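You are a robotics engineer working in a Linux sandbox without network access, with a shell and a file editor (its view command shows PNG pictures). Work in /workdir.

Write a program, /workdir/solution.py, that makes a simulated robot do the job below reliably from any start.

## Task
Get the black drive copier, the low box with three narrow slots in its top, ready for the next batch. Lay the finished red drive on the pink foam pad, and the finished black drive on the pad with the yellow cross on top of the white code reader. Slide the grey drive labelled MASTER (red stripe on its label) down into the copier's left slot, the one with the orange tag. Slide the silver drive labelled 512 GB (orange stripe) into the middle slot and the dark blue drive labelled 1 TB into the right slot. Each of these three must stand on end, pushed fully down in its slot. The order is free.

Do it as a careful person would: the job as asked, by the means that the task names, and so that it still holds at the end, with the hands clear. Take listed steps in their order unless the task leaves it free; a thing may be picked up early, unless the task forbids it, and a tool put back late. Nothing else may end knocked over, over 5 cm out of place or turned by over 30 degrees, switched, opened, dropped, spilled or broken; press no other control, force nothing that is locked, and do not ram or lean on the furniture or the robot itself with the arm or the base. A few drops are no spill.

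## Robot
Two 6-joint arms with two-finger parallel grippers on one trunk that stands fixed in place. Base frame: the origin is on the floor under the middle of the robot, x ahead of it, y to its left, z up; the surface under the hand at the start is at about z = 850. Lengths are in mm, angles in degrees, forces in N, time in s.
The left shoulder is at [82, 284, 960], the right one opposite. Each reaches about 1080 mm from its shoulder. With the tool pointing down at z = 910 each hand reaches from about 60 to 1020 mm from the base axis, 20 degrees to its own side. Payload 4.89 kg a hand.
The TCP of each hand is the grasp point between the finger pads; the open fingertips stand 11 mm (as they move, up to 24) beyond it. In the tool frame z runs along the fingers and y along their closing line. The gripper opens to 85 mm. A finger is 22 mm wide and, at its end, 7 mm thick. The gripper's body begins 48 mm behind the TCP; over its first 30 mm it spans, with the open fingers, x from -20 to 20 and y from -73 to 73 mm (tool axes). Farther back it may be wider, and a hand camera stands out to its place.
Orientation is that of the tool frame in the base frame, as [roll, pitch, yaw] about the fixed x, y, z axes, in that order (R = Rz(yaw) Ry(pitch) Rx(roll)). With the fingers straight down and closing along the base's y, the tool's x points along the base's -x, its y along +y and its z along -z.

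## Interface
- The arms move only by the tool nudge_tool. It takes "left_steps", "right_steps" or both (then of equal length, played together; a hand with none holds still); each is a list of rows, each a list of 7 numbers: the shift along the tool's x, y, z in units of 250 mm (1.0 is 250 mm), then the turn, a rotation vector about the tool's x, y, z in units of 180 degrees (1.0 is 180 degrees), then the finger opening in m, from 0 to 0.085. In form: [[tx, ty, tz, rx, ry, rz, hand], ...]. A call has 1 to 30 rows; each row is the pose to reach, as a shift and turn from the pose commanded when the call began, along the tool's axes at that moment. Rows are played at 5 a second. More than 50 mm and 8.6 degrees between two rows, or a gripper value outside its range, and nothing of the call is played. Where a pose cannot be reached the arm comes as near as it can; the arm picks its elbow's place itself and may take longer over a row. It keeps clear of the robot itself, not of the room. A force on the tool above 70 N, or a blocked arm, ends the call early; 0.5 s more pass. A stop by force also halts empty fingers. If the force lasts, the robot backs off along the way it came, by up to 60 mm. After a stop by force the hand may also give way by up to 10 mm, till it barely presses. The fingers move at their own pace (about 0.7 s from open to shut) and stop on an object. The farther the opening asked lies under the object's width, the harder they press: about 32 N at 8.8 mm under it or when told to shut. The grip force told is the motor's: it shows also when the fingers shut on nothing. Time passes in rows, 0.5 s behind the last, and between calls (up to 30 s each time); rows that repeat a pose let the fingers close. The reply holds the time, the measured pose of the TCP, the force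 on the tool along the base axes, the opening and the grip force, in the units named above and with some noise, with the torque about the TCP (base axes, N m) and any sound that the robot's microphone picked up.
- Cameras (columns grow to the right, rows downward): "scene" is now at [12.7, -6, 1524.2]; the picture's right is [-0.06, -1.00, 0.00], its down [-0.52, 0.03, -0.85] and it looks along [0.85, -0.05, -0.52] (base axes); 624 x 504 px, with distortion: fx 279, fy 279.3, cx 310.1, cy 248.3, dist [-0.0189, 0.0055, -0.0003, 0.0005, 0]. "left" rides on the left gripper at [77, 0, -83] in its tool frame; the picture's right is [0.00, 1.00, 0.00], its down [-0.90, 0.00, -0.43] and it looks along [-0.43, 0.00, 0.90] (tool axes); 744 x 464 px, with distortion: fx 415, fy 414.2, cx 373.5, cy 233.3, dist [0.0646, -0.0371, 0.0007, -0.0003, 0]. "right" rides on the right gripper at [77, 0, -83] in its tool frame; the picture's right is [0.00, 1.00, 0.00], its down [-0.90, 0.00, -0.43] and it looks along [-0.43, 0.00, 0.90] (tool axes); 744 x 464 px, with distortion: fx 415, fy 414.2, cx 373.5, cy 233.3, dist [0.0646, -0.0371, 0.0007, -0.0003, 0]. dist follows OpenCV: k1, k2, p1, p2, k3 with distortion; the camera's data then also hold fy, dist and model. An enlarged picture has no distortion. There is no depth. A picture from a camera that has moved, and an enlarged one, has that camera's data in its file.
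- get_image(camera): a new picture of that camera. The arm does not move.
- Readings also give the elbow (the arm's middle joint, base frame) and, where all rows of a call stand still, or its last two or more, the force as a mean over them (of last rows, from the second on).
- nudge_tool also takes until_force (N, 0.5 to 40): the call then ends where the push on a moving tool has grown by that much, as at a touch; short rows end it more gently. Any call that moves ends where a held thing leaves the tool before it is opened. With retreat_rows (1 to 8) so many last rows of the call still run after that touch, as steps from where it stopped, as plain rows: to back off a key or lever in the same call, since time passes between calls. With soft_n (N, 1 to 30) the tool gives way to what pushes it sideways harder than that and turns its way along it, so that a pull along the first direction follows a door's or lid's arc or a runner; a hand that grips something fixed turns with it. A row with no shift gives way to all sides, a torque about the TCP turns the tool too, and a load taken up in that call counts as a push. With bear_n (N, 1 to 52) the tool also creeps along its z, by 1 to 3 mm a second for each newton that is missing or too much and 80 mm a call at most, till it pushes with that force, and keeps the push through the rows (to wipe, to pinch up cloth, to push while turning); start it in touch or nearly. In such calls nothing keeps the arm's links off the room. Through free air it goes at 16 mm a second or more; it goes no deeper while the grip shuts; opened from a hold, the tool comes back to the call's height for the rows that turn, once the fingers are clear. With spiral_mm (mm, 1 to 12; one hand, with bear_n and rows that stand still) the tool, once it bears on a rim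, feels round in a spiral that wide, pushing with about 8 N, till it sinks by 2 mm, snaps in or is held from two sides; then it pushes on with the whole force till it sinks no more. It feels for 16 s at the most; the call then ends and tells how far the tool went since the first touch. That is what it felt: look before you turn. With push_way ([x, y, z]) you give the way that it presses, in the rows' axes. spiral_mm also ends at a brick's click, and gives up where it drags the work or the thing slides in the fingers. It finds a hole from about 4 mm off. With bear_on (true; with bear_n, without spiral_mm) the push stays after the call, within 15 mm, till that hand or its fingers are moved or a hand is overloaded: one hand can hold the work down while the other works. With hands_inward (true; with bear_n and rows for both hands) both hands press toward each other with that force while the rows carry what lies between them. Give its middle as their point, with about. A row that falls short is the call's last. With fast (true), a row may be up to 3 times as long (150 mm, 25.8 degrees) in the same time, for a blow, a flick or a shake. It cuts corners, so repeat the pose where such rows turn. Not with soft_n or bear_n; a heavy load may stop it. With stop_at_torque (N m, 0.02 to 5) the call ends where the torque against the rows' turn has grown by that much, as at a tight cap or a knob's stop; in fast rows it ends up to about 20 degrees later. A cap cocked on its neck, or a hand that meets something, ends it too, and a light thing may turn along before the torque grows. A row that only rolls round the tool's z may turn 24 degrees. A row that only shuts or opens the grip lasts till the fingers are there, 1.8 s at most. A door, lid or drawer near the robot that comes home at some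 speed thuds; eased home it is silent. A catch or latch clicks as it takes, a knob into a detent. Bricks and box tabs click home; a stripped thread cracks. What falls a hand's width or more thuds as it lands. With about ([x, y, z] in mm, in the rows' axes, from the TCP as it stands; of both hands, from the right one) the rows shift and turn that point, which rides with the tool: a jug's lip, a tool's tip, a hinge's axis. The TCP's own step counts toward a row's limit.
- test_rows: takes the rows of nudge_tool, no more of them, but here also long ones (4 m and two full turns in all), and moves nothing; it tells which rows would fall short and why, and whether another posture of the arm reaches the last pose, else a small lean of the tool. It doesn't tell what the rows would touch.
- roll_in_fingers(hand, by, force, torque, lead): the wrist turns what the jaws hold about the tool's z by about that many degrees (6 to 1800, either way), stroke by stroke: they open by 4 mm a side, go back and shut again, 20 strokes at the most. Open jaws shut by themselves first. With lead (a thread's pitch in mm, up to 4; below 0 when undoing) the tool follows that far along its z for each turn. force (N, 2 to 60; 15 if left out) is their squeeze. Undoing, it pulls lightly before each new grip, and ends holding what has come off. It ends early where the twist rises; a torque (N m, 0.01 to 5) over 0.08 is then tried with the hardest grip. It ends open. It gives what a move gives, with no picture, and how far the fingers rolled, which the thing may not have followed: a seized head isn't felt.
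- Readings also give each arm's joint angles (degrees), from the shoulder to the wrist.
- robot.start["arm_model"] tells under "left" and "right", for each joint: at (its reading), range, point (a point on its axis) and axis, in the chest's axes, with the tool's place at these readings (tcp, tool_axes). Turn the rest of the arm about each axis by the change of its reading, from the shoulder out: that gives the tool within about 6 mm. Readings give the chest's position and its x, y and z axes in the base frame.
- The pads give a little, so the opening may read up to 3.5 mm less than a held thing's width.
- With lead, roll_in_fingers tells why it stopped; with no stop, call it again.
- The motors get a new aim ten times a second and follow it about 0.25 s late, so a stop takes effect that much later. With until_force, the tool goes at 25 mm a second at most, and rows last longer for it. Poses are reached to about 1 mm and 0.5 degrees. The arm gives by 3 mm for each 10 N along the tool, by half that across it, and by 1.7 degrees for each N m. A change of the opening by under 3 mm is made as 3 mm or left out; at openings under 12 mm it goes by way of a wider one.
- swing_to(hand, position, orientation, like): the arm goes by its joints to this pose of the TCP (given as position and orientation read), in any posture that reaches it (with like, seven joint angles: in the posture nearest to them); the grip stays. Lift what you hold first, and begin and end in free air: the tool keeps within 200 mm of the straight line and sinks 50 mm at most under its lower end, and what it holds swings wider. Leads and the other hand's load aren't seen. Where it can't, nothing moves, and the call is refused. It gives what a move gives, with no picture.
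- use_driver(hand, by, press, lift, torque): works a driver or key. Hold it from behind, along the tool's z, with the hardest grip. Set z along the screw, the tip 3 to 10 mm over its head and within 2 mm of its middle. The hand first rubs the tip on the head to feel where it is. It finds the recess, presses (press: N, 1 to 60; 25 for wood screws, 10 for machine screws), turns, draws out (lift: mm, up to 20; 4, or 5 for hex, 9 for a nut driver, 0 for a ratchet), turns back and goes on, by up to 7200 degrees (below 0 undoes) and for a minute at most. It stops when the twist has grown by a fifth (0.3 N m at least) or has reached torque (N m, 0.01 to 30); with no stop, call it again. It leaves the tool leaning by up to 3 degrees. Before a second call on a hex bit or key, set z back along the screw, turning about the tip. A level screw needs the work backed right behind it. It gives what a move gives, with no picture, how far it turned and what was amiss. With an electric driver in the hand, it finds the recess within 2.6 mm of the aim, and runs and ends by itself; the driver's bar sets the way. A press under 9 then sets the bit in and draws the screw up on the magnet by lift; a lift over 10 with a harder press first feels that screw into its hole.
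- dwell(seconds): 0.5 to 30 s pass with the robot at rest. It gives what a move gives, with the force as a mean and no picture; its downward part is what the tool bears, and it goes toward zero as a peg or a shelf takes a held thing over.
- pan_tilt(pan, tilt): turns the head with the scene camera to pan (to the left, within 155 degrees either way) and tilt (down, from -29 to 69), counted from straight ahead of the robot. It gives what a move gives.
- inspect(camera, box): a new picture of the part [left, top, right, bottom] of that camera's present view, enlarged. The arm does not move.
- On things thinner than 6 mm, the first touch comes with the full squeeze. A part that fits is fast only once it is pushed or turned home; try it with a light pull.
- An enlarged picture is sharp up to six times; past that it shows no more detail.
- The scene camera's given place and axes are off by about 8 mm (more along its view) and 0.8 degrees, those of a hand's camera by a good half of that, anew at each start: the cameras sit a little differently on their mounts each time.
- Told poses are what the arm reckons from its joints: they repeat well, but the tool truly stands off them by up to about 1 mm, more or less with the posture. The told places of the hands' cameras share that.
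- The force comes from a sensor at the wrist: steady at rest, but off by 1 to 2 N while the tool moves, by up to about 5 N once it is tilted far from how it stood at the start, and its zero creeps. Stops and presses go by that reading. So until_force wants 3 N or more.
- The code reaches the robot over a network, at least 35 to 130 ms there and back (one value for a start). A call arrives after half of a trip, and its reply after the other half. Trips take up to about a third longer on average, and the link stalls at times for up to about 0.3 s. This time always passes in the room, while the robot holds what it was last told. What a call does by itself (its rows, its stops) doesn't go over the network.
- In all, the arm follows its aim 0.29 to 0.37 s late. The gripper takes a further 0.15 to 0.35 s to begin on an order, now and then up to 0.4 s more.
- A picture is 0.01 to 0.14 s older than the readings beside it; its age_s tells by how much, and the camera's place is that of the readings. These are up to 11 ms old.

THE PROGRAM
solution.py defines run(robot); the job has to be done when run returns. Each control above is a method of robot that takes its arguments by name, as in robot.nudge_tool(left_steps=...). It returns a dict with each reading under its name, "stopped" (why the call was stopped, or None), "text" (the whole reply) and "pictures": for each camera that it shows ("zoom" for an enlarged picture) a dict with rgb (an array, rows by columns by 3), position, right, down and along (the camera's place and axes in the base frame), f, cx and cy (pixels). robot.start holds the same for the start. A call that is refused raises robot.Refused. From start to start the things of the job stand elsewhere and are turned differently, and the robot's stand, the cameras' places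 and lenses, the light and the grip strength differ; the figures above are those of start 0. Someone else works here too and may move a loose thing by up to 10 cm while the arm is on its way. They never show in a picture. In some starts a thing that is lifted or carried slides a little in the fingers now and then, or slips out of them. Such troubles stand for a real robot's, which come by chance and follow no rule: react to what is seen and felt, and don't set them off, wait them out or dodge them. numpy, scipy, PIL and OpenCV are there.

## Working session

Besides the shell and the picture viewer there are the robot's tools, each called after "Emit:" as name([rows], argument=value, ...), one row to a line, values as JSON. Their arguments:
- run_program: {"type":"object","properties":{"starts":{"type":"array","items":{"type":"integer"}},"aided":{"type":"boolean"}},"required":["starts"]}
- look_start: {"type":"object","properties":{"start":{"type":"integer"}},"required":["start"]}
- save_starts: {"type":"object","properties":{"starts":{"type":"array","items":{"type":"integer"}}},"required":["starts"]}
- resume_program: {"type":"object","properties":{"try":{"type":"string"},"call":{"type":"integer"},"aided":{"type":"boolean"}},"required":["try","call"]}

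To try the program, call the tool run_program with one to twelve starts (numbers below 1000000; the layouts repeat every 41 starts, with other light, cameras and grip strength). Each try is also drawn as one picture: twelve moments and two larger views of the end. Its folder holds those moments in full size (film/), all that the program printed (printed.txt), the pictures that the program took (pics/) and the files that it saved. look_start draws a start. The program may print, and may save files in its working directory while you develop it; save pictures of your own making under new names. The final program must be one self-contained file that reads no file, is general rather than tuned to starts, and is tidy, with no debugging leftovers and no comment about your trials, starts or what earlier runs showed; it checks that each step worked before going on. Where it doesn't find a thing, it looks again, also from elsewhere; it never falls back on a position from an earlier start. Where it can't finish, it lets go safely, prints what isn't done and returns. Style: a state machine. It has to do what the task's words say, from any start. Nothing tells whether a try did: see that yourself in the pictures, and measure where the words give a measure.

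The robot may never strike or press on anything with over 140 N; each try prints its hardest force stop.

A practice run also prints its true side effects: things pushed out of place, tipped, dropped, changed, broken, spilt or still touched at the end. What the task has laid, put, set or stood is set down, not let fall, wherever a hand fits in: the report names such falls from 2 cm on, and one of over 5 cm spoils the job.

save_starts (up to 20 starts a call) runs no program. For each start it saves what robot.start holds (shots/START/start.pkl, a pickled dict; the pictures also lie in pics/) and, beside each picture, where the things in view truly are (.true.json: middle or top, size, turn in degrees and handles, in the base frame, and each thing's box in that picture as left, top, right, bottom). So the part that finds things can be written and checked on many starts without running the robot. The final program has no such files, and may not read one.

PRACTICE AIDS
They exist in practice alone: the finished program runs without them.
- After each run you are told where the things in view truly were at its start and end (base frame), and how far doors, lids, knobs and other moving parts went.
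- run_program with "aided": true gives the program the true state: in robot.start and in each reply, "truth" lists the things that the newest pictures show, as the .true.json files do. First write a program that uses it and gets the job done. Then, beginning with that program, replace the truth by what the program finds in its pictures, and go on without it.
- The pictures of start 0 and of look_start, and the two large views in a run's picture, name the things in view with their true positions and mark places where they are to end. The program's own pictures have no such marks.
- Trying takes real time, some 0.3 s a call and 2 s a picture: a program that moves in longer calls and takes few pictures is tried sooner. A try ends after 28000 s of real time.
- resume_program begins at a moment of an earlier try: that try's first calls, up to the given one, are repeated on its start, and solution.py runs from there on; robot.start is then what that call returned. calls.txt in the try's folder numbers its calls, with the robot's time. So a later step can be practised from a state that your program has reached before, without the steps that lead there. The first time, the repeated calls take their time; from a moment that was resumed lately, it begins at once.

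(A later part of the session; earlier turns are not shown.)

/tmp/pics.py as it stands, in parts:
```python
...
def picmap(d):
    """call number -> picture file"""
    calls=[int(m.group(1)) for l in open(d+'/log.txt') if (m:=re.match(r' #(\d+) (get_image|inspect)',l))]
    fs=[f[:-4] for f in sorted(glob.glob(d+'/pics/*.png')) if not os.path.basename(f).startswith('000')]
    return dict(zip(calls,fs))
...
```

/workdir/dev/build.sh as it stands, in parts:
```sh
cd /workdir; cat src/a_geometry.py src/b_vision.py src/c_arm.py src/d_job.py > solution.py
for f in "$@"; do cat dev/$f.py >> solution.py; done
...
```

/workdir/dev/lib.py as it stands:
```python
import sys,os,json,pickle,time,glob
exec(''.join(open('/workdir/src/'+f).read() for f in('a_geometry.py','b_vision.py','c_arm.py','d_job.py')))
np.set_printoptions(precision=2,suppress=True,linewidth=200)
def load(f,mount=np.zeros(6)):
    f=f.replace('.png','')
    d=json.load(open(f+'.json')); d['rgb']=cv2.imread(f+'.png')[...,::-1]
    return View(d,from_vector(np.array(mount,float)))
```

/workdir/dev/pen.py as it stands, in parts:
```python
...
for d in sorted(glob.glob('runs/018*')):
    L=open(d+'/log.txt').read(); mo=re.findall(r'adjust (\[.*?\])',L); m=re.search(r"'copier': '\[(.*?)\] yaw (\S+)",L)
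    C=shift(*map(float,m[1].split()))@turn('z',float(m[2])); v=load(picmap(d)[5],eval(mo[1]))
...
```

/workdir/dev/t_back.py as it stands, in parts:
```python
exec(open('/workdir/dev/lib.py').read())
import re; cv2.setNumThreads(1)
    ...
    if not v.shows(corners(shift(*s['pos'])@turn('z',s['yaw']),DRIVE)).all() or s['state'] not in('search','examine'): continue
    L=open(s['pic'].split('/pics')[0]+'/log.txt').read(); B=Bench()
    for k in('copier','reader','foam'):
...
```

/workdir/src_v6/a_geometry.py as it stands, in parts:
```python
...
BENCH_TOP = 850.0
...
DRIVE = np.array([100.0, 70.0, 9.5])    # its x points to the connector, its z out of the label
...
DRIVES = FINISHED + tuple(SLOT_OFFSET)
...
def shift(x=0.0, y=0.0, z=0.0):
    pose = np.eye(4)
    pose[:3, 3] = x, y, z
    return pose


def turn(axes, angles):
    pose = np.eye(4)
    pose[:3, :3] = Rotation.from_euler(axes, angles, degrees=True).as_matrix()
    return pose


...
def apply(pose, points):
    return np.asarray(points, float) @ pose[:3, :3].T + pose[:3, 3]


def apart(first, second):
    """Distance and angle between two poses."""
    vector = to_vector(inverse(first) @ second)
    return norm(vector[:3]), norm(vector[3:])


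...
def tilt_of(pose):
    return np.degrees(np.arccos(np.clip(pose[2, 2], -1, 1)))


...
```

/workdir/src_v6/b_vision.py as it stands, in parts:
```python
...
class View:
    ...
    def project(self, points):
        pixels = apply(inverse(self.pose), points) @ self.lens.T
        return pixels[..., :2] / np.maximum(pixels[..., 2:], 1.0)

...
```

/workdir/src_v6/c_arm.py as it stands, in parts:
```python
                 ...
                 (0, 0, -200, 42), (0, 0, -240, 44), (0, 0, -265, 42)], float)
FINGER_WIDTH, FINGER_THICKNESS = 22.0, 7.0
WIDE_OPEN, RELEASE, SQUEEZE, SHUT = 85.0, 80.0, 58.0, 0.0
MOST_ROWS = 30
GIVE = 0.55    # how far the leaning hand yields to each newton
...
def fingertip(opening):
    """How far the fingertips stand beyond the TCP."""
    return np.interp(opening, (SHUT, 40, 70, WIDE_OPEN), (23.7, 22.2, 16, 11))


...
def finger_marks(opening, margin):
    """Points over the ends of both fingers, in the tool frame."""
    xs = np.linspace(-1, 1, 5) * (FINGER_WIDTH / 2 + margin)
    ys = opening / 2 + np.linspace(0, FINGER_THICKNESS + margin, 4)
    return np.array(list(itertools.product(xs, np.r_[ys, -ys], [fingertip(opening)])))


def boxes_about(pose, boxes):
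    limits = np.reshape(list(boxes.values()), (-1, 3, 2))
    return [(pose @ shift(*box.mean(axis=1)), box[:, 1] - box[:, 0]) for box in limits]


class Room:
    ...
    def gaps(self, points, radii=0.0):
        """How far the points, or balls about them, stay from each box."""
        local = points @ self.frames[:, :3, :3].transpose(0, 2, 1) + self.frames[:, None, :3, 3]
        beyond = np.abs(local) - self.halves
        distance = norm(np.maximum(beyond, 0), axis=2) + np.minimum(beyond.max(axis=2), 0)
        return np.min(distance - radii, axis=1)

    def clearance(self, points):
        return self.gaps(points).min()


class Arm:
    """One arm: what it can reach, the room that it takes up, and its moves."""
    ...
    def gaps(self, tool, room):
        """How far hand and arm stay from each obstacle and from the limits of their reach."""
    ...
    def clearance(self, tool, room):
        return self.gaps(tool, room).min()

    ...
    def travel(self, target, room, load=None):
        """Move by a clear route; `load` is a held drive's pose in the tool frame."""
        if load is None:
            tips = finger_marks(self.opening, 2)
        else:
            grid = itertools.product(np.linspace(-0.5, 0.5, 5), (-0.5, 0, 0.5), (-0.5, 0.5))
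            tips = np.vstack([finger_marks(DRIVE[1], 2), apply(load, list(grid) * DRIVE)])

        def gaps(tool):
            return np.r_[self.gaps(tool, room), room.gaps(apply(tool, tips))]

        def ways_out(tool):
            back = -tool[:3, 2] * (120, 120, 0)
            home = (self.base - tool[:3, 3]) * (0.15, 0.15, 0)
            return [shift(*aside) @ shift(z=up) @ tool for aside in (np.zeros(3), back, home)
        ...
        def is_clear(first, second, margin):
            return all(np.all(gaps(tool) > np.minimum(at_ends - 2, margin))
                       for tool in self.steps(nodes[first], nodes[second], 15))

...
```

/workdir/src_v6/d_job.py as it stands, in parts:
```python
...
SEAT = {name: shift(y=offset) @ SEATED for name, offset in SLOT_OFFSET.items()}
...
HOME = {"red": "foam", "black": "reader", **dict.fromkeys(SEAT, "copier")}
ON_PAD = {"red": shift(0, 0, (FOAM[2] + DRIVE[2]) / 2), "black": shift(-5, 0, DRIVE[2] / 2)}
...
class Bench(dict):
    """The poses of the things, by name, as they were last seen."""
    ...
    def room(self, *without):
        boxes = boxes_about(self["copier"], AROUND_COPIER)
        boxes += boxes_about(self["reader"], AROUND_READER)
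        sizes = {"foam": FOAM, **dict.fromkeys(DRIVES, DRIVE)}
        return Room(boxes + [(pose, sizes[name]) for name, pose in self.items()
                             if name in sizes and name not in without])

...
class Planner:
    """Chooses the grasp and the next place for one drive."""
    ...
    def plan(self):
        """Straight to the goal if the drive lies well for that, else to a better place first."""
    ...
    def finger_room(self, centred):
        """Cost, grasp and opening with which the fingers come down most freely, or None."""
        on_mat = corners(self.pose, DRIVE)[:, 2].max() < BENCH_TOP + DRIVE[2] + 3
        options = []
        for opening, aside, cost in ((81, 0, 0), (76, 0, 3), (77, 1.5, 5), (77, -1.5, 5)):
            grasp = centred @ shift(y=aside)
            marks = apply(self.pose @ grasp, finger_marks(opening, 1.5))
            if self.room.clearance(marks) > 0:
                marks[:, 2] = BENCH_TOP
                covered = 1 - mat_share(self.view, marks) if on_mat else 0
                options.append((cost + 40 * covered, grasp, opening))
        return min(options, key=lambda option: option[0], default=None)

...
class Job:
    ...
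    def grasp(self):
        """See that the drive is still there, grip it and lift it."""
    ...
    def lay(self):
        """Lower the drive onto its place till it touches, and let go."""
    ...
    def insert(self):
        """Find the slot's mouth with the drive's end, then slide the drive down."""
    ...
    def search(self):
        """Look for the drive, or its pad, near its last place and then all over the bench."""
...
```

View /tmp/s31.png

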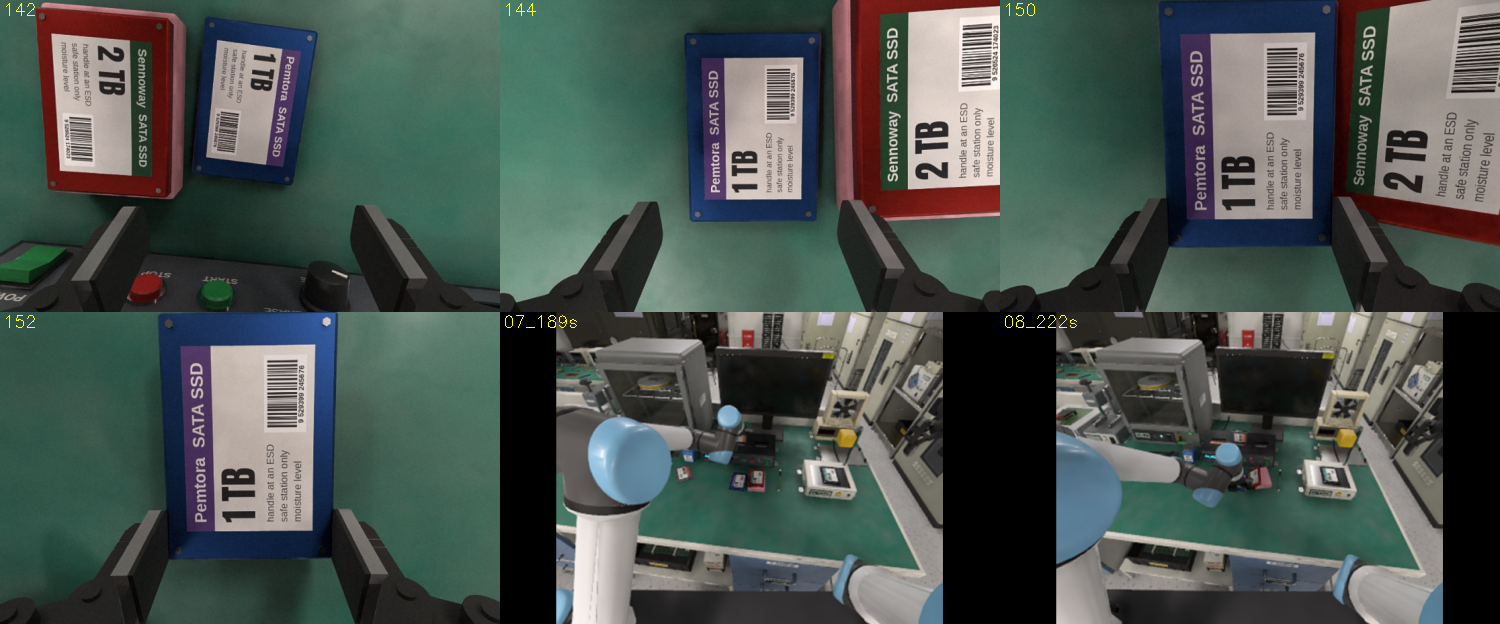

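```bash
cd /workdir && python3 - <<'E'
exec(open('/workdir/dev/lib.py').read())
import re
sys.path.insert(0,'dev'); from pics import picmap
d='runs/024_start2054'; L=open(d+'/log.txt').read()
m=eval(re.search(r'adjust (\[.*?\])',L)[1]); pm=picmap(d)
lines=L.split('\n'); out=[]
for i,l in enumerate(lines):
    g=re.match(r' #(\d+) get_image',l); p=re.match(r' #\d+ t\S+ l n\d+ (\[.*?\]) (\[.*?\]) F.*? g([\d.]+)/',lines[i-1])
    if g and p: out.append((int(g[1]),eval(p[1]),eval(p[2]),float(p[3])))
c=[o for o in out if 69<o[3]<71 and o[1][0]<520][0]; print(c)
v=load(pm[c[0]],m); T=shift(*c[1])@turn('xyz',c[2]); k=5
im=cv2.resize(np.ascontiguousarray(v.rgb[...,::-1]),None,fx=k,fy=k,interpolation=cv2.INTER_CUBIC)
im=(255*(im/255.)**0.5).astype(np.uint8)
for t in (7,10,13,16,20):
    for up in (0,10,15,20,25,30,35):
        q=(v.project(apply(T,[[7.5,35+t,16-up]]))[0]+.5)*k
        cv2.circle(im,tuple(q.astype(int)),3,(0,0,255),-1)
        if t==20: cv2.putText(im,f'up{up}',tuple(q.astype(int)+(6,0)),0,.5,(0,255,255),1)
        if up==0: cv2.putText(im,f'{t}',tuple(q.astype(int)+(-6,-8)),0,.5,(0,255,255),1)
cv2.imwrite('/tmp/f.png',im[280*k:,480*k:700*k])
E
```

```text
(64, [457.3, 189.7, 885.4], [-179.8, 0.1, 5.7], 69.9)
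```

View /tmp/f.png

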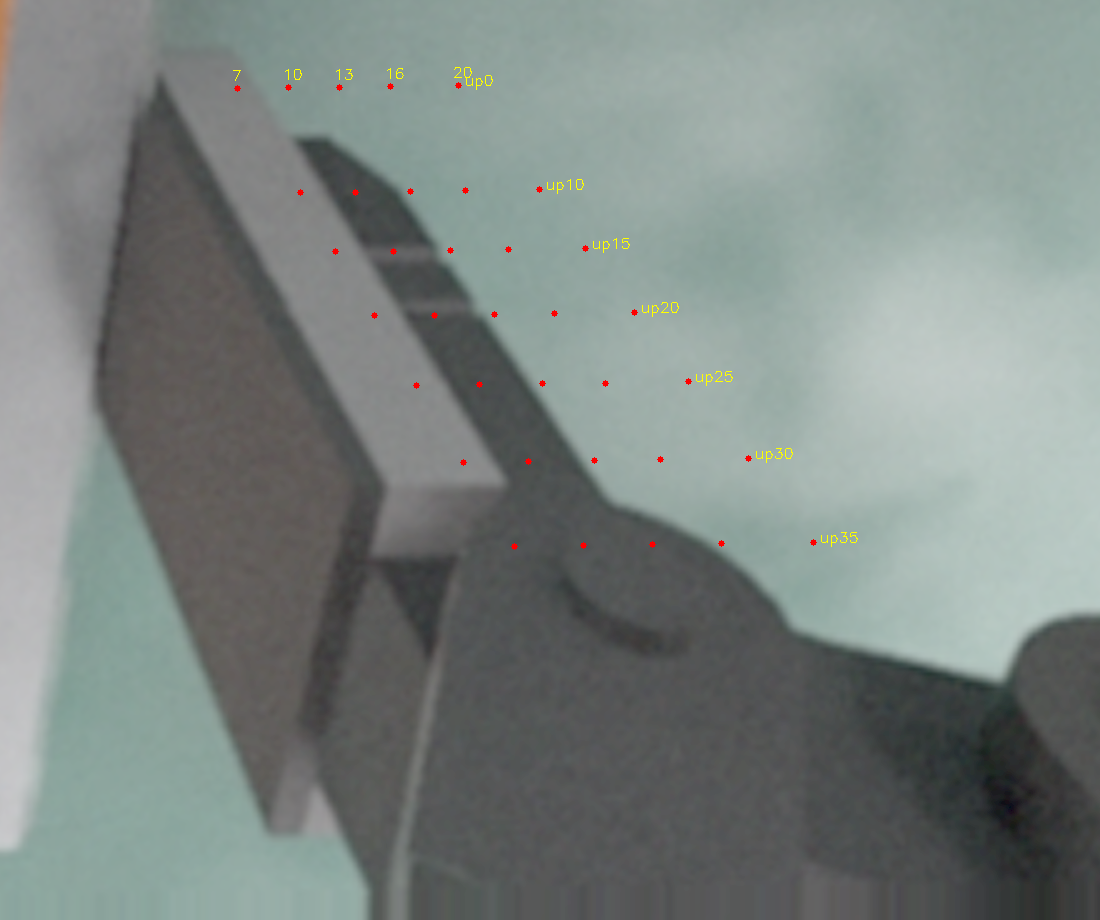

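```bash
cd /workdir && cp solution.py dev/solution_run026.txt && python3 - <<'E'
def sub(p,pairs):
    s=open(p).read()
    for a,b in pairs:
        assert s.count(a)==1,a
        s=s.replace(a,b)
    open(p,'w').write(s)
sub('src/c_arm.py',[
('''FINGER_WIDTH, FINGER_THICKNESS = 22.0, 7.0
''','''FINGER_WIDTH, FINGER_THICKNESS = 22.0, 7.0
FINGER_BACK = (12, 13), (22, 13), (32, 14), (40, 19)    # distance from the end, thickness there
'''),
('''def boxes_about(pose, boxes):''','''def finger_hull(opening, margin):
    """Points over the ends and the thicker backs of both fingers, in the tool frame."""
    backs = [(x, side * (opening / 2 + thickness + margin), fingertip(opening) - distance)
             for distance, thickness in FINGER_BACK for x in (-10, 0, 10) for side in (1, -1)]
    return np.vstack([finger_marks(opening, margin), backs])


def boxes_about(pose, boxes):'''),
('''            tips = finger_marks(self.opening, 2)''','''            tips = finger_hull(self.opening, 2)'''),
('''np.vstack([finger_marks(DRIVE[1], 2), apply''','''np.vstack([finger_hull(DRIVE[1], 2), apply'''),
('''            return all(np.all(gaps(tool) > np.minimum(at_ends - 2, margin))
''','''            is_straight = apart(nodes[first], nodes[second])[1] < 20
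            return all(np.all(gaps(tool) > np.minimum(at_ends - 2, margin))
                       and (is_straight or room.clearance(apply(tool, tips)) > margin)
'''),
])
sub('src/d_job.py',[
('''            marks = apply(self.pose @ grasp, finger_marks(opening, 1.5))
            if self.room.clearance(marks) > 0:
                marks[:, 2] = BENCH_TOP
''','''            if self.room.clearance(apply(self.pose @ grasp, finger_hull(opening, 1.5))) > 0:
                marks = apply(self.pose @ grasp, finger_marks(opening, 1.5))
                marks[:, 2] = BENCH_TOP
'''),
])
E
sh dev/build.sh; awk 'length>100{print FILENAME":"FNR": "length}' src/*.py
cat > dev/t_plan.py <<'E'
import sys,glob,re,os
src=sys.argv[1]
exec(''.join(open(f'/workdir/{src}/'+f).read() for f in('a_geometry.py','b_vision.py','c_arm.py','d_job.py')))
import pickle
mat_share=lambda v,p:1.0
class R: start=pickle.load(open('shots/0/start.pkl','rb'))
arm=Arm(R,'left'); lay={}
for d in sorted(glob.glob('runs/01[789]_*')+glob.glob('runs/02[0-5]_*')):
    L=open(d+'/log.txt').read(); B=Bench()
    for k in('copier','reader','foam')+DRIVES:
        m=re.search(r"'%s': '\[(.*?)\] yaw (\S+)"%k,L)
        if m: B[k]=shift(*map(float,m[1].split()))@turn('z',float(m[2]))
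    if len(B)==8: lay[int(d.split('start')[1])%41]=B
P=lambda x,y,z,a:shift(x,y,z)@turn('z',a)
B=Bench(); B.update(copier=P(785,36,930,-7),reader=P(563,-355,912,-7),foam=P(579,-45,862.5,-4.5),red=P(785,36,934.75,-97),black=P(772,-73,934.75,-97),master=P(627,299,854.75,-157),silver=P(620,142,854.75,-5),blue=P(579,37,854.75,-8)); lay[31]=B
for k,B in sorted(lay.items()):
    o=[]
    for n in DRIVES:
        p=Planner(B,n,None,arm,[]).plan()
        o.append('DRAG' if p is None else '%.0f/%.0f/%d%s'%(p.grasp[0,3],180-tilt_of(p.grasp),p.opening,p.then.name[0]))
        B[n]=B[HOME[n]]@(SEAT[n] if n in SEAT else ON_PAD[n])
    print(k,*o)
E
(python3 dev/t_plan.py src_v6 > /tmp/p0.txt & python3 dev/t_plan.py src > /tmp/p1.txt; wait); wc -l /tmp/p0.txt; diff /tmp/p0.txt /tmp/p1.txt | grep '^[<>]'; grep DRAG /tmp/p1.txt
```

```text
1502 solution.py
29 /tmp/p0.txt
< 31 0/0/81L -20/40/81L 0/0/81L -42/20/76L 0/0/81L
> 31 0/0/81L -20/40/81L 0/0/81L DRAG 0/0/81L
9 0/0/81L -20/45/81L -20/45/81I DRAG 0/0/81L
31 0/0/81L -20/40/81L 0/0/81L DRAG 0/0/81L
```

```bash
cd /workdir && ls && cat dev/build.sh && wc -l solution.py && md5sum solution.py && diff <(cat dev/solution_run026.txt) solution.py
```

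```text
dev
pics
runs
shots
solution.py
src
src_v1
src_v2
src_v3
src_v4
src_v5
src_v6
start0
view
cd /workdir; cat src/a_geometry.py src/b_vision.py src/c_arm.py src/d_job.py > solution.py
for f in "$@"; do cat dev/$f.py >> solution.py; done
python3 -c "import solution" && wc -l solution.py
1502 solution.py
87af2bd4a3923a769f7e3d938c77eb71  solution.py
588a589
> FINGER_BACK = (12, 13), (22, 13), (32, 14), (40, 19)    # distance from the end, thickness there
611a613,619
> def finger_hull(opening, margin):
>     """Points over the ends and the thicker backs of both fingers, in the tool frame."""
>     backs = [(x, side * (opening / 2 + thickness + margin), fingertip(opening) - distance)
>              for distance, thickness in FINGER_BACK for x in (-10, 0, 10) for side in (1, -1)]
>     return np.vstack([finger_marks(opening, margin), backs])
> 
> 
755c763
<             tips = finger_marks(self.opening, 2)
---
>             tips = finger_hull(self.opening, 2)
758c766
<             tips = np.vstack([finger_marks(DRIVE[1], 2), apply(load, list(grid) * DRIVE)])
---
>             tips = np.vstack([finger_hull(DRIVE[1], 2), apply(load, list(grid) * DRIVE)])
770a779
>             is_straight = apart(nodes[first], nodes[second])[1] < 20
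771a781
>                        and (is_straight or room.clearance(apply(tool, tips)) > margin)
1027,1028c1037,1038
<             marks = apply(self.pose @ grasp, finger_marks(opening, 1.5))
<             if self.room.clearance(marks) > 0:
---
>             if self.room.clearance(apply(self.pose @ grasp, finger_hull(opening, 1.5))) > 0:
>                 marks = apply(self.pose @ grasp, finger_marks(opening, 1.5))
```

```bash
cd /workdir && ls runs | tail -15 && cat dev/st.py && cat dev/mont.py
```

```text
025_start3086
025_start3088
025_start3091
025_start3096
025_start3101
026_start28
026_start29
026_start30
026_start31
026_start32
026_start33
026_start34
026_start35
026_start36
026_start37
import sys,re
for d in sys.argv[1:]:
    L=open(d+'/log.txt').read().split('\n'); out=[]; cur=None
    for l in L:
        if l.startswith('STATE:'):
            _,s,n,_,t=l.split()
            if s=='choose': continue
            if n!=cur: out.append(f'\n  {n}@{t}:'); cur=n
            out.append({'examine':'e','grasp':'g','lay':'L','insert':'I'}.get(s,s.upper()))
        elif l and not l.startswith(' '): out.append('<'+l[:70]+'>')
        elif 'inhand change' in l:
            v=[abs(float(x)) for x in re.findall(r'-?\d+\.\d*(?:e[-+]\d+)?',l)]
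            if max(v)>3: out.append('~%.0fmm%.0f°'%(max(v[:3]),max(v[3:])))
        elif l.startswith('    plan right'): out.append('RIGHT')
    print(d,' '.join(out))
import cv2,sys,numpy as np
out=sys.argv[1]; n=int(sys.argv[2]); fs=sys.argv[3:]
ims=[cv2.imread(f) for f in fs]
H=max(i.shape[0] for i in ims); W=max(i.shape[1] for i in ims)
ims=[cv2.copyMakeBorder(i,0,H-i.shape[0],0,W-i.shape[1],cv2.BORDER_CONSTANT) for i in ims]
for i,f in zip(ims,fs): cv2.putText(i,f.split('/')[-1][:-4],(3,14),0,.45,(0,255,255),1)
while len(ims)%n: ims.append(ims[0]*0)
cv2.imwrite(out,np.vstack([np.hstack(ims[i:i+n]) for i in range(0,len(ims),n)]))
```

```bash
cd /workdir && sed -n 1,560p solution.py
```

```text
"""Get the drive copier ready for the next batch.

The two finished drives are lifted off the copier and laid on their pads. Each new drive
is turned on the bench until its connector faces the robot, taken with the hand leaning
45 degrees, swung upright and slid into its slot. Lengths are in mm, angles in degrees,
and a pose is a 4 x 4 matrix in the base frame unless it is said to be in another.
"""
import functools
import itertools
from dataclasses import dataclass
from enum import Enum, auto

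import cv2
import numpy as np
from scipy.optimize import least_squares
from scipy.spatial import ConvexHull
from scipy.spatial.transform import Rotation

BENCH_TOP = 850.0
COPIER_TOP = BENCH_TOP + 80
READER_TOP = BENCH_TOP + 62
DRIVE = np.array([100.0, 70.0, 9.5])    # its x points to the connector, its z out of the label
BEVEL = 0.6
FOAM = np.array([108.0, 73.0, 25.0])
SLOT_DEPTH = 40.0
SLOT_OFFSET = {"silver": 0.0, "blue": -110.0, "master": 110.0}    # left of the middle slot
FINISHED = ("red", "black")
DRIVES = FINISHED + tuple(SLOT_OFFSET)


# ---------------------------------------------------------------- geometry

inverse = np.linalg.inv
norm = np.linalg.norm


def shift(x=0.0, y=0.0, z=0.0):
    pose = np.eye(4)
    pose[:3, 3] = x, y, z
    return pose


def turn(axes, angles):
    pose = np.eye(4)
    pose[:3, :3] = Rotation.from_euler(axes, angles, degrees=True).as_matrix()
    return pose


def from_vector(vector):
    """The pose given by a shift followed by a rotation vector."""
    pose = shift(*vector[:3])
    pose[:3, :3] = cv2.Rodrigues(np.radians(vector[3:]))[0]
    return pose


def to_vector(pose):
    return np.r_[pose[:3, 3], Rotation.from_matrix(pose[:3, :3]).as_rotvec(degrees=True)]


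def apply(pose, points):
    return np.asarray(points, float) @ pose[:3, :3].T + pose[:3, 3]


def apart(first, second):
    """Distance and angle between two poses."""
    vector = to_vector(inverse(first) @ second)
    return norm(vector[:3]), norm(vector[3:])


def near(first, second, distance, angle):
    return bool(np.all(np.array(apart(first, second)) <= (distance, angle)))


def yaw_of(pose):
    return np.degrees(np.arctan2(pose[1, 0], pose[0, 0]))


def corners(pose, size):
    return apply(pose, np.array(list(itertools.product((-0.5, 0.5), repeat=3))) * size)


def tilt_of(pose):
    return np.degrees(np.arccos(np.clip(pose[2, 2], -1, 1)))


def levelled(pose, height):
    return shift(*pose[:2, 3], height) @ turn("z", yaw_of(pose))


FLIPPED = turn("x", 180)
UPRIGHT = turn("ZY", [180, 90])    # a drive with its connector down and its label to the robot


# ---------------------------------------------------------------- vision

def tones(rgb):
    """Log brightness and two log colour ratios: exposure and colour cast only offset them."""
    mix = np.array([[1 / 3, 1 / 3, 1 / 3], [1, -1, 0], [0, 1, -1]], np.float32)
    return np.log(np.asarray(rgb, np.float32) + 15) @ mix.T


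def light(rgb):
    """Roughly linear brightness, in which a blurred edge keeps its place."""
    return (np.asarray(rgb, np.float32) @ np.float32([0.3, 0.59, 0.11]) / 255) ** 1.6


class View:
    """An undistorted picture. `mount` corrects the camera pose that the robot tells."""

    def __init__(self, picture, mount):
        self.focal = picture["f"]
        self.lens = np.array([[self.focal, 0, picture["cx"]],
                              [0, picture.get("fy", self.focal), picture["cy"]], [0, 0, 1]])
        self.told = shift(*picture["position"])
        axes = np.column_stack([picture[key] for key in ("right", "down", "along")])
        self.told[:3, :3] = Rotation.from_matrix(axes).as_matrix()
        self.pose = self.told @ mount
        rgb = np.ascontiguousarray(picture["rgb"], np.uint8)
        self.size = rgb.shape[1::-1]
        distortion = np.array(picture.get("dist", np.zeros(5)), float)
        maps = cv2.initUndistortRectifyMap(self.lens, distortion, None, self.lens, self.size,
                                           cv2.CV_32FC1)
        self.rgb = cv2.remap(rgb, *maps, cv2.INTER_CUBIC, borderMode=cv2.BORDER_REPLICATE)
        self.tones, self.light = tones(self.rgb), light(self.rgb)

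    def project(self, points):
        pixels = apply(inverse(self.pose), points) @ self.lens.T
        return pixels[..., :2] / np.maximum(pixels[..., 2:], 1.0)

    def shows(self, points):
        pixels = self.project(points)
        return np.all((pixels > 1) & (pixels < np.array(self.size) - 2), axis=-1)

    def sample(self, image, grid):
        return cv2.remap(image, self.project(grid).astype(np.float32), None, cv2.INTER_LINEAR,
                         borderMode=cv2.BORDER_REPLICATE)

    def on_level(self, pixels, height):
        rays = np.c_[pixels, np.ones(len(pixels))] @ inverse(self.lens).T @ self.pose[:3, :3].T
        return self.pose[:3, 3] + rays * (height - self.pose[2, 3]) / rays[:, 2:]

    def levelled(self, pose, height):
        """The level pose at this height that is seen where the given pose is."""
        spot = self.on_level(self.project([pose[:3, 3]]), height)[0]
        return shift(*spot) @ turn("z", yaw_of(pose))

    def facing(self, pose):
        """The cosine of the angle between a pose's z axis and the way to the camera."""
        camera = apply(inverse(pose), self.pose[:3, 3])
        return camera[2] / norm(camera)

    def pixel_size(self, pose):
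        return max(apply(inverse(self.pose), pose[:3, 3])[2], 50.0) / self.focal

    def offset(self, first, second):
        """The distance between two poses across the line of sight."""
        pixels = self.project([first[:3, 3], second[:3, 3]])
        return norm(pixels[0] - pixels[1]) * self.pixel_size(first)

    def smoothed(self, pose, cell):
        return cv2.GaussianBlur(self.tones, (0, 0), max(0.3, 0.4 * cell / self.pixel_size(pose)))

    def rectified(self, image, plane, half, cell):
        """The image on the x-y plane of a pose, `half` cells to each side of its origin."""
        cells = np.array([[cell, 0, -cell * half[0]], [0, cell, -cell * half[1]], [0, 0, 1]])
        warp = self.lens @ (inverse(self.pose) @ plane)[:3, [0, 1, 3]] @ cells
        return cv2.warpPerspective(image, warp, (2 * half[0] + 1, 2 * half[1] + 1),
                                   flags=cv2.INTER_LINEAR | cv2.WARP_INVERSE_MAP,
                                   borderMode=cv2.BORDER_REPLICATE)


class Pattern:
    """The look of a flat face that lies `height` above its thing's origin.

    `patches` are coloured rectangles (x0, x1, y0, y1, rgb), of which the first holds all
    others. `edges` are the lines (x0, y0, x1, y1) that are sharp enough to measure by.
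    Each of the `passes` of a fit has its reach, its slack, and whether it goes by colour.
    """
    passes = (3.5, 2.0, True), (2.5, 0.8, True), (1.2, 0.4, False), (0.8, 0.15, False)

    def __init__(self, patches, edges, height=0.0):
        self.patches, self.height = patches, height
        x0, x1, y0, y1, _ = patches[0]
        self.middle = shift((x0 + x1) / 2, (y0 + y1) / 2, height)
        self.extent = np.array([x1 - x0, y1 - y0]) / 2
        self.templates = {cell: self._draw(cell) for cell in (1, 2)}
        points, pieces = [], []
        for edge in edges:
            begin, end = np.c_[np.reshape(edge, (2, 2)), [height] * 2]
            count = round(np.sqrt(norm(end - begin)))
            points += [begin + (end - begin) * (k + 0.5) / count for k in range(count)]
            pieces += [(end - begin) / count] * count
        self.points, self.pieces = np.array(points), np.array(pieces)
        self.normals = np.cross(self.pieces, [0, 0, 1]) / norm(self.pieces, axis=1)[:, None]

    def colour_at(self, points):
        rgb = np.zeros(points.shape[:-1] + (3,), np.float32) + self.patches[0][4]
        x, y = points[..., 0], points[..., 1]
        for x0, x1, y0, y1, colour in self.patches[1:]:
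            rgb[(x >= x0) & (x < x1) & (y >= y0) & (y < y1)] = colour
        return rgb

    def _draw(self, cell):
        half = (self.extent // cell).astype(int)
        fine = [((np.arange(4 * (2 * n + 1)) - 1.5) / 4 - n) * cell for n in half]
        image = tones(self.colour_at(np.dstack(np.meshgrid(*fine)) + self.middle[:2, 3]))
        image = cv2.GaussianBlur(image, (0, 0), 2.0)
        return cv2.resize(image, None, fx=0.25, fy=0.25, interpolation=cv2.INTER_AREA)


def outline(x0, x1, y0, y1):
    return [(x0 + 1, y0, x1 - 1, y0), (x0 + 1, y1, x1 - 1, y1),
            (x0, y0 + 1, x0, y1 - 1), (x1, y0 + 1, x1, y1 - 1)]


class Silhouette(Pattern):
    """The edges that bound a lying drive in one view: of each side in sight, the lower one."""
    passes = (8, 4.0, True), (4, 1.5, True), (2, 0.5, True)

    def __init__(self, view, pose, colour):
        x, y, z = DRIVE / 2 - BEVEL
        super().__init__([(-x, x, -y, y, colour)], outline(-x, x, -y, y), z)
        to_camera = apply(inverse(pose), view.pose[:3, 3]) - self.points
        outward = self.normals * np.sum(self.points * self.normals, axis=1)[:, None]
        self.points[np.sum(to_camera * outward, axis=1) > 0, 2] = -z


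PAPER = np.array([190, 186, 180])
STRIPE = {"master": (125, 42, 40), "silver": (175, 90, 42), "blue": (72, 48, 102),
          "red": (38, 85, 50), "black": (28, 105, 110)}
CASE = {"master": (70, 70, 70), "silver": (105, 105, 104), "blue": (18, 42, 85),
        "red": (105, 24, 22), "black": (20, 20, 20)}
TITLE_END = {"master": 13, "silver": 5, "blue": -10, "red": -8, "black": 8}


def label_pattern(name, end):
    """A drive's labelled face, as far toward the connector as x = `end`."""
    stripe = np.array(STRIPE[name])
    patches = [(-44, end, -32, 32, CASE[name]), (-37, 37, -26, 26, PAPER),
               (-37, 37, 14.5, 26, stripe), (-33, 31, 17.8, 22.4, 0.6 * stripe + 0.4 * PAPER),
               (-33, TITLE_END[name], -2.5, 11, 0.42 * PAPER),
               (-33, -3, -21, -7, 0.88 * PAPER), (6, 32, -21, -7.5, 0.6 * PAPER)]
    edges = [(-36, y, min(36, end), y) for y in (-26, 14.5, 26)]
    edges += [(x, y0, x, y1) for x in (-37, 37) if x < end for y0, y1 in ((-25, 14), (16, 25))]
    return Pattern(patches, edges, DRIVE[2] / 2)


LABEL = {name: label_pattern(name, 44) for name in DRIVES}
LABEL_IN_SLOT = {name: label_pattern(name, 4) for name in SLOT_OFFSET}
HOUSING, HOLLOW, ORANGE, YELLOW = (62, 60, 62), (24, 24, 24), (205, 110, 45), (185, 145, 35)
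MOUTH, TAG = (-6.75, 6.75, -37.4, 37.4), (-38.2, -21.8, -35, 35)
SLOT = Pattern([(-14, 14, -48, 48, HOUSING), (*MOUTH, HOLLOW)], outline(*MOUTH))
TAGGED_SLOT = Pattern([(-70, 30, -52, 56, HOUSING), (*MOUTH, HOLLOW), (*TAG, ORANGE),
                       (-35, -25, -29, 29, (210, 150, 105))], outline(*MOUTH) + outline(*TAG))
CROSS = Pattern([(-44, 44, -44, 44, HOUSING), (-36, 36, -5.6, 5.6, YELLOW),
                 (-5.6, 5.6, -36, 36, YELLOW)],
                [edge for side in (-5.6, 5.6) for near_end, far_end in ((8, 35), (-8, -35))
                 for edge in ((near_end, side, far_end, side), (side, near_end, side, far_end))])

# How far a pose may be off its guess: along x, y, z, then about them.
RESTING = (30, 30, 0.2, 0.1, 0.1, 20)
LEVEL = (30, 30, 1.0, 0.3, 0.3, 20)
IN_SLOT = (30, 10, 3, 1, 2, 2)
HELD = (30, 30, 15, 0.2, 8, 20)
LOOSE = (30, 30, 15, 8, 8, 20)
FREE = (60, 60, 60, 20, 20, 20)


@dataclass
class Sighting:
    """A pattern found in one picture, with the camera's rays to its edges."""
    pattern: Pattern
    told: np.ndarray
    pose: np.ndarray
    rays: np.ndarray = None
    weights: np.ndarray = None
    likeness: float = 0.0
    support: float = 0.0

    @property
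    def merit(self):
        return self.likeness + self.support

    def misfit(self, camera, pose):
        """How far, in weighted pixels, each ray passes from its edge."""
        seen = inverse(camera) @ pose
        planes = np.cross(apply(seen, self.pattern.points), self.pattern.pieces @ seen[:3, :3].T)
        return self.weights * np.sum(planes * self.rays, axis=1) / norm(planes, axis=1)


def tempered(errors, scale):
    """Residuals whose squares add up to a loss that outliers hardly sway."""
    return np.sign(errors) * np.sqrt(np.log1p((errors / scale) ** 2))


def matches(view, pattern, guess, reach, angles, cell):
    """The best fit of the template at each angle in the guess's plane, best first."""
    template = pattern.templates[cell]
    span = int(reach / cell)
    half = template.shape[1] // 2 + span, template.shape[0] // 2 + span
    image = view.smoothed(guess, cell)
    found = []
    for angle in angles:
        pose = guess @ turn("z", angle)
        patch = view.rectified(image, pose @ pattern.middle, half, cell)
        scores = cv2.matchTemplate(patch, template, cv2.TM_CCOEFF_NORMED)
        inside = view.rectified(np.pad(np.ones(np.array(image.shape[:2]) - 2, np.uint8), 1),
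                                pose @ pattern.middle, (span, span), cell)
        _, score, _, spot = cv2.minMaxLoc(scores * inside)
        found.append((score, pose @ shift(*(np.array(spot) - span) * cell)))
    return sorted(found, key=lambda match: -match[0])


def trace_edges(view, sighting, reach, by_colour):
    """Find each piece of edge within `reach` of where the sighting's pose puts it."""
    pattern = sighting.pattern
    across = np.linspace(-1.5 * reach, 1.5 * reach, 37)
    lines = pattern.points[:, None] + across[:, None] * pattern.normals[:, None]
    profiles = np.mean([view.sample(view.tones if by_colour else view.light,
                                    apply(sighting.pose, lines + share * pattern.pieces[:, None]))
                        for share in np.linspace(-0.45, 0.45, 15)], axis=0)
    if by_colour:
        change = np.subtract(*(tones(pattern.colour_at(pattern.points + side * pattern.normals))
                               for side in (1, -1)))
        if isinstance(pattern, Silhouette):
            change = profiles[:, -6:].mean(axis=1) - profiles[:, :6].mean(axis=1)
        contrast = np.maximum(norm(change, axis=1), 0.2)
        signal = np.einsum("nkc,nc->nk", profiles, change / contrast[:, None] ** 2)
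    else:
        signal = profiles / (profiles.mean(axis=1)[:, None] + 0.02)
    slope = np.gradient(cv2.GaussianBlur(signal, (13, 1), 2.0), axis=1)
    slope = np.maximum(slope, -slope * (0.3 if by_colour else 1))
    peak = 6 + np.argmax((slope * np.exp(-0.3 * (across / reach) ** 2))[:, 6:-6], axis=1)
    before, at, after = (slope[np.arange(len(peak)), peak + k] for k in (-1, 0, 1))
    fraction = np.clip((after - before) / np.maximum(2 * (2 * at - before - after), 1e-9), -2, 2)
    offset = across[peak] + fraction * (across[1] - across[0])
    spots = apply(sighting.pose, pattern.points + offset[:, None] * pattern.normals)
    rays = apply(inverse(view.pose), spots)
    sighting.rays = view.focal * rays / norm(rays, axis=1)[:, None]
    sighting.weights = (np.minimum(at / (0.025 if by_colour else 0.06), 1)
                        * view.shows(spots) * (np.abs(offset) < reach))


def refine(view, pattern, pose, freedom):
    """Fit the pose to the pattern's edges and rate the result."""
    sighting = Sighting(pattern, view.told, pose)
    pixel = view.pixel_size(pose)
    change = np.zeros(6)
    for reach, slack, by_colour in pattern.passes:
        trace_edges(view, sighting, max(reach, 2 * pixel), by_colour)
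        scale = max(slack / pixel, 0.4)
        change = least_squares(
            lambda v: np.r_[tempered(sighting.misfit(view.pose, pose @ from_vector(v)), scale),
                            v / freedom], change, method="lm", max_nfev=100).x
        sighting.pose = pose @ from_vector(change)
    errors = np.abs(sighting.misfit(view.pose, sighting.pose))
    sighting.support = np.mean((sighting.weights > 0.1) & (errors < sighting.weights))
    sighting.likeness = matches(view, pattern, sighting.pose, 0, [0], 2)[0][0]
    return sighting


def best_fit(view, pattern, pose, freedom):
    """Refine a rough match from several distances and tilts: print can pass for an edge."""
    ray = pose[:3, 3] - view.pose[:3, 3]
    beginnings = [pose]
    if freedom is not LEVEL:
        beginnings += [shift(*farther * ray) @ pose for farther in (-0.05, 0.05)]
        beginnings += [pose @ turn("y", tilt) for tilt in (-6, 6)]
    matched = [matches(view, pattern, one, 4, range(-6, 7, 2), 1)[0][1] for one in beginnings]
    return max((refine(view, pattern, one, freedom) for one in matched),
               key=lambda seen: seen.merit)


def sightings(view, pattern, guess, reach, swing, freedom):
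    """Yield the likely places of a pattern within `reach` and `swing` of a guess."""
    if view.facing(guess) < 0.05:
        return
    tried = []
    angles = np.arange(-(swing // 10) * 10, min(swing + 1, 180), 10)
    for score, pose in matches(view, pattern, guess, reach, angles, 2):
        if score < 0.4 or len(tried) == 3:
            return
        if not any(near(pose, other, 25, 45) for other in tried):
            tried.append(pose)
            seen = best_fit(view, pattern, pose, freedom)
            if min(seen.likeness, seen.support) > 0.5 and seen.merit > 1.2:
                yield seen


def find(view, pattern, guess, reach, swing, freedom=LEVEL):
    return next(sightings(view, pattern, guess, reach, swing, freedom), None)


def owner(view, pose):
    """The drive that has the stripe and case colours seen at this pose."""
    def tint(*rows):
        grid = [[(x, y, DRIVE[2] / 2) for x in range(-33, 4, 2)] for y in rows]
        return np.median(view.sample(view.tones, apply(pose, grid)), axis=(0, 1))[1:]

    def agreement(name):
        known = (tones([STRIPE[name], CASE[name]]) - tones(PAPER))[:, 1:] * weights
        return np.sum(known * seen) / (norm(known) * norm(seen) + 1e-6)

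    weights = np.array([[1.0], [0.6]])
    seen = (np.array([tint(17, 20, 23.5), tint(-29, -31)]) - tint(-5, -12, -23)) * weights
    best = max(DRIVES, key=agreement)
    return best if agreement(best) > 0.85 else None


def find_label(view, name, guess, reach, swing=180, freedom=LOOSE, patterns=LABEL):
    return next((seen for seen in sightings(view, patterns[name], guess, reach, swing, freedom)
                 if owner(view, seen.pose) == name), None)


def planes_through(view, point, steepest=90):
    """Poses at a point whose x-y planes face the camera, from the level one to the steepest."""
    planes = [shift(*point) @ turn("ZYZ", [heading, tilt, -heading])
              for tilt, step in ((0, 360), (20, 60), (42, 30), (66, 24), (90, 20))
              for heading in range(0, 360, step) if tilt <= steepest]
    return [plane for plane in planes if view.facing(plane) > 0.25]


def find_tilted_label(view, name, point, reach):
    """A label within `reach` of a point, whichever way it faces."""
    fits = [matches(view, LABEL[name], plane, reach, range(0, 360, 10), 2)[0]
            for plane in planes_through(view, point)]
    found = [find_label(view, name, pose, 6, 0, FREE)
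             for _, pose in sorted(fits, key=lambda fit: -fit[0])[:8]]
    return max((seen for seen in found if seen and seen.merit > 1.5),
               key=lambda seen: seen.merit, default=None)


def plain_faces(view, name, face, reach):
    """Scores and poses of plain faces in a drive's size and colour, in a plane, best first."""
    cell = 2.5
    half_length, half_width = (DRIVE[:2] / 2 / cell).astype(int)
    border = half_length + 2
    half = int(reach / cell) + border
    image = view.smoothed(face, cell)
    fits = []
    for angle in range(-90, 90, 5):
        patch = view.rectified(image, face @ turn("z", angle), (half, half), cell)
        along, across = (np.minimum(norm(np.gradient(patch, axis=axis), axis=2) / 0.08, 1)
                         for axis in (1, 0))
        ends = cv2.blur(cv2.dilate(along, np.ones((1, 3))), (1, 2 * half_width - 3))
        sides = cv2.blur(cv2.dilate(across, np.ones((3, 1))), (2 * half_length - 3, 1))
        rims = [np.roll(edge, sign * offset, axis) for sign in (1, -1)
                for edge, offset, axis in ((ends, half_length, 1), (sides, half_width, 0))]
        inner = 2 * half_length - 9, 2 * half_width - 9
        off_colour = norm((cv2.blur(patch, inner) - tones(CASE[name]))[..., 1:], axis=2)
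        scores = ((np.min(rims, axis=0) + np.mean(rims, axis=0)) / 2
                  - cv2.blur(np.maximum(along, across), inner) - np.maximum(off_colour - 0.25, 0))
        _, score, _, spot = cv2.minMaxLoc(scores[border:-border, border:-border])
        offset = (np.array(spot) + border - half) * cell
        fits.append((score, face @ turn("z", angle) @ shift(*offset)))
    return sorted(fits, key=lambda fit: -fit[0])


def find_back(view, name, guess, reach):
    """The sighting of a drive's plain back; the z axis of its pose points out of that."""
    up = shift(z=DRIVE[2] / 2)
    for _, face in plain_faces(view, name, guess @ up, reach)[:4]:
        pose = face @ inverse(up)
        for _ in range(2):
            seen = refine(view, Silhouette(view, pose, CASE[name]), pose, LOOSE)
            pose = seen.pose
        if seen.support > 0.84 and plain_faces(view, name, pose @ up, 3)[0][0] > 0.4:
            return seen
    return None


def adjust(leeway, seen, places, freedom=None):
    """Fit a camera's mount to sightings by name; with a freedom, fit the things' places too."""
    free = list(places) if freedom else []
    spread = np.concatenate([leeway] + [freedom] * len(free))

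    def unpack(values):
        mount, *changes = (from_vector(vector) for vector in values.reshape(-1, 6))
        return mount, places | {name: places[name] @ change for name, change in zip(free, changes)}

    def errors(values):
        mount, poses = unpack(values)
        return np.concatenate([one.misfit(one.told @ mount, poses[name]) for name, one in seen])

    values = np.zeros(len(spread))
    for scale in (12, 4, 1.5):
        values = least_squares(lambda v: np.r_[tempered(errors(v), scale), v / spread], values).x
    return unpack(values)


def blob_outline(mask):
    """Points along the rim of the mask's largest patch, and that patch's area."""
    mask = cv2.morphologyEx(mask.astype(np.uint8), cv2.MORPH_OPEN, np.ones((7, 7), np.uint8))
    rims, _ = cv2.findContours(mask, cv2.RETR_EXTERNAL, cv2.CHAIN_APPROX_NONE)
    if not rims:
        return None, 0.0
    rim = max(rims, key=cv2.contourArea)
    return rim[::max(1, len(rim) // 120), 0].astype(float), cv2.contourArea(rim)


def fit_box(view, rim, size, guess):
    """Shift and turn a level box till it encloses the rim; parts of it may be hidden."""
    def placed(values):
        return shift(*values[:2]) @ guess @ turn("z", values[2])

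    def errors(values):
        pixels = view.project(corners(placed(values), size))
        sides = ConvexHull(pixels).equations
        outside = np.max(rim @ sides[:, :2].T + sides[:, 2], axis=1) * view.pixel_size(guess)
        return np.r_[np.where(outside > 0, outside / 2, np.tanh(outside / 2)), values / 30]

    fit = least_squares(errors, np.zeros(3), max_nfev=30)
    return fit.cost / len(rim), placed(fit.x)


def find_foam(view, last=None):
    """The pose of the pink pad; of two that fit equally, the one near its `last` pose."""
    _, redness, greenness = cv2.split(cv2.GaussianBlur(view.tones, (0, 0), 1.2))
    rim, area = blob_outline((redness > 0.18) & (redness < 0.75) & (greenness < 0.12)
                             & (view.rgb[..., 1] > 35))
    if rim is None:
        return None
    middle = shift(*view.on_level(rim, BENCH_TOP + FOAM[2] / 2).mean(axis=0))
    if area * view.pixel_size(middle) ** 2 < 1500:
        return None
    cost, pose = min((fit_box(view, rim, FOAM - 1, middle @ turn("z", angle))
                      for angle in range(-60, 91, 30)), key=lambda fit: fit[0])
    if last is not None:
        other_cost, other = fit_box(view, rim, FOAM - 1, last)
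        if other_cost < cost + 0.05:
            cost, pose = other_cost, other
    return pose if cost < 0.45 else None


def mat_share(view, points):
    """How many of these points show the bare green mat."""
    seen = view.sample(view.tones, np.reshape(points, (1, -1, 3)))[0]
    return np.mean((seen[:, 1] < -0.15) & (seen[:, 2] > -0.12))


class Head:
    """The scene camera."""

    def __init__(self, robot):
        self.robot = robot
        self.mount = np.eye(4)
        self.overview = robot.start["pictures"]["scene"]

    def turn_to(self, pan, tilt):
        self.robot.pan_tilt(pan=pan, tilt=tilt)
        self.overview = self.robot.get_image(camera="scene")["pictures"]["scene"]

    def look(self, point, size):
        """A picture enlarged to a box of this size about the point."""
        whole = View(self.overview, self.mount)
        pixels, frame = whole.project(corners(shift(*point), size)), np.array(whole.size)
        half = frame / 2 * np.clip(np.max(np.ptp(pixels, axis=0) / frame), 1 / 6, 1)
        middle = np.clip((pixels.min(axis=0) + pixels.max(axis=0)) / 2, half, frame - half)
        box = np.r_[middle - half, middle + half].round().astype(int).tolist()
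        return View(self.robot.inspect(camera="scene", box=box)["pictures"]["zoom"], self.mount)
```

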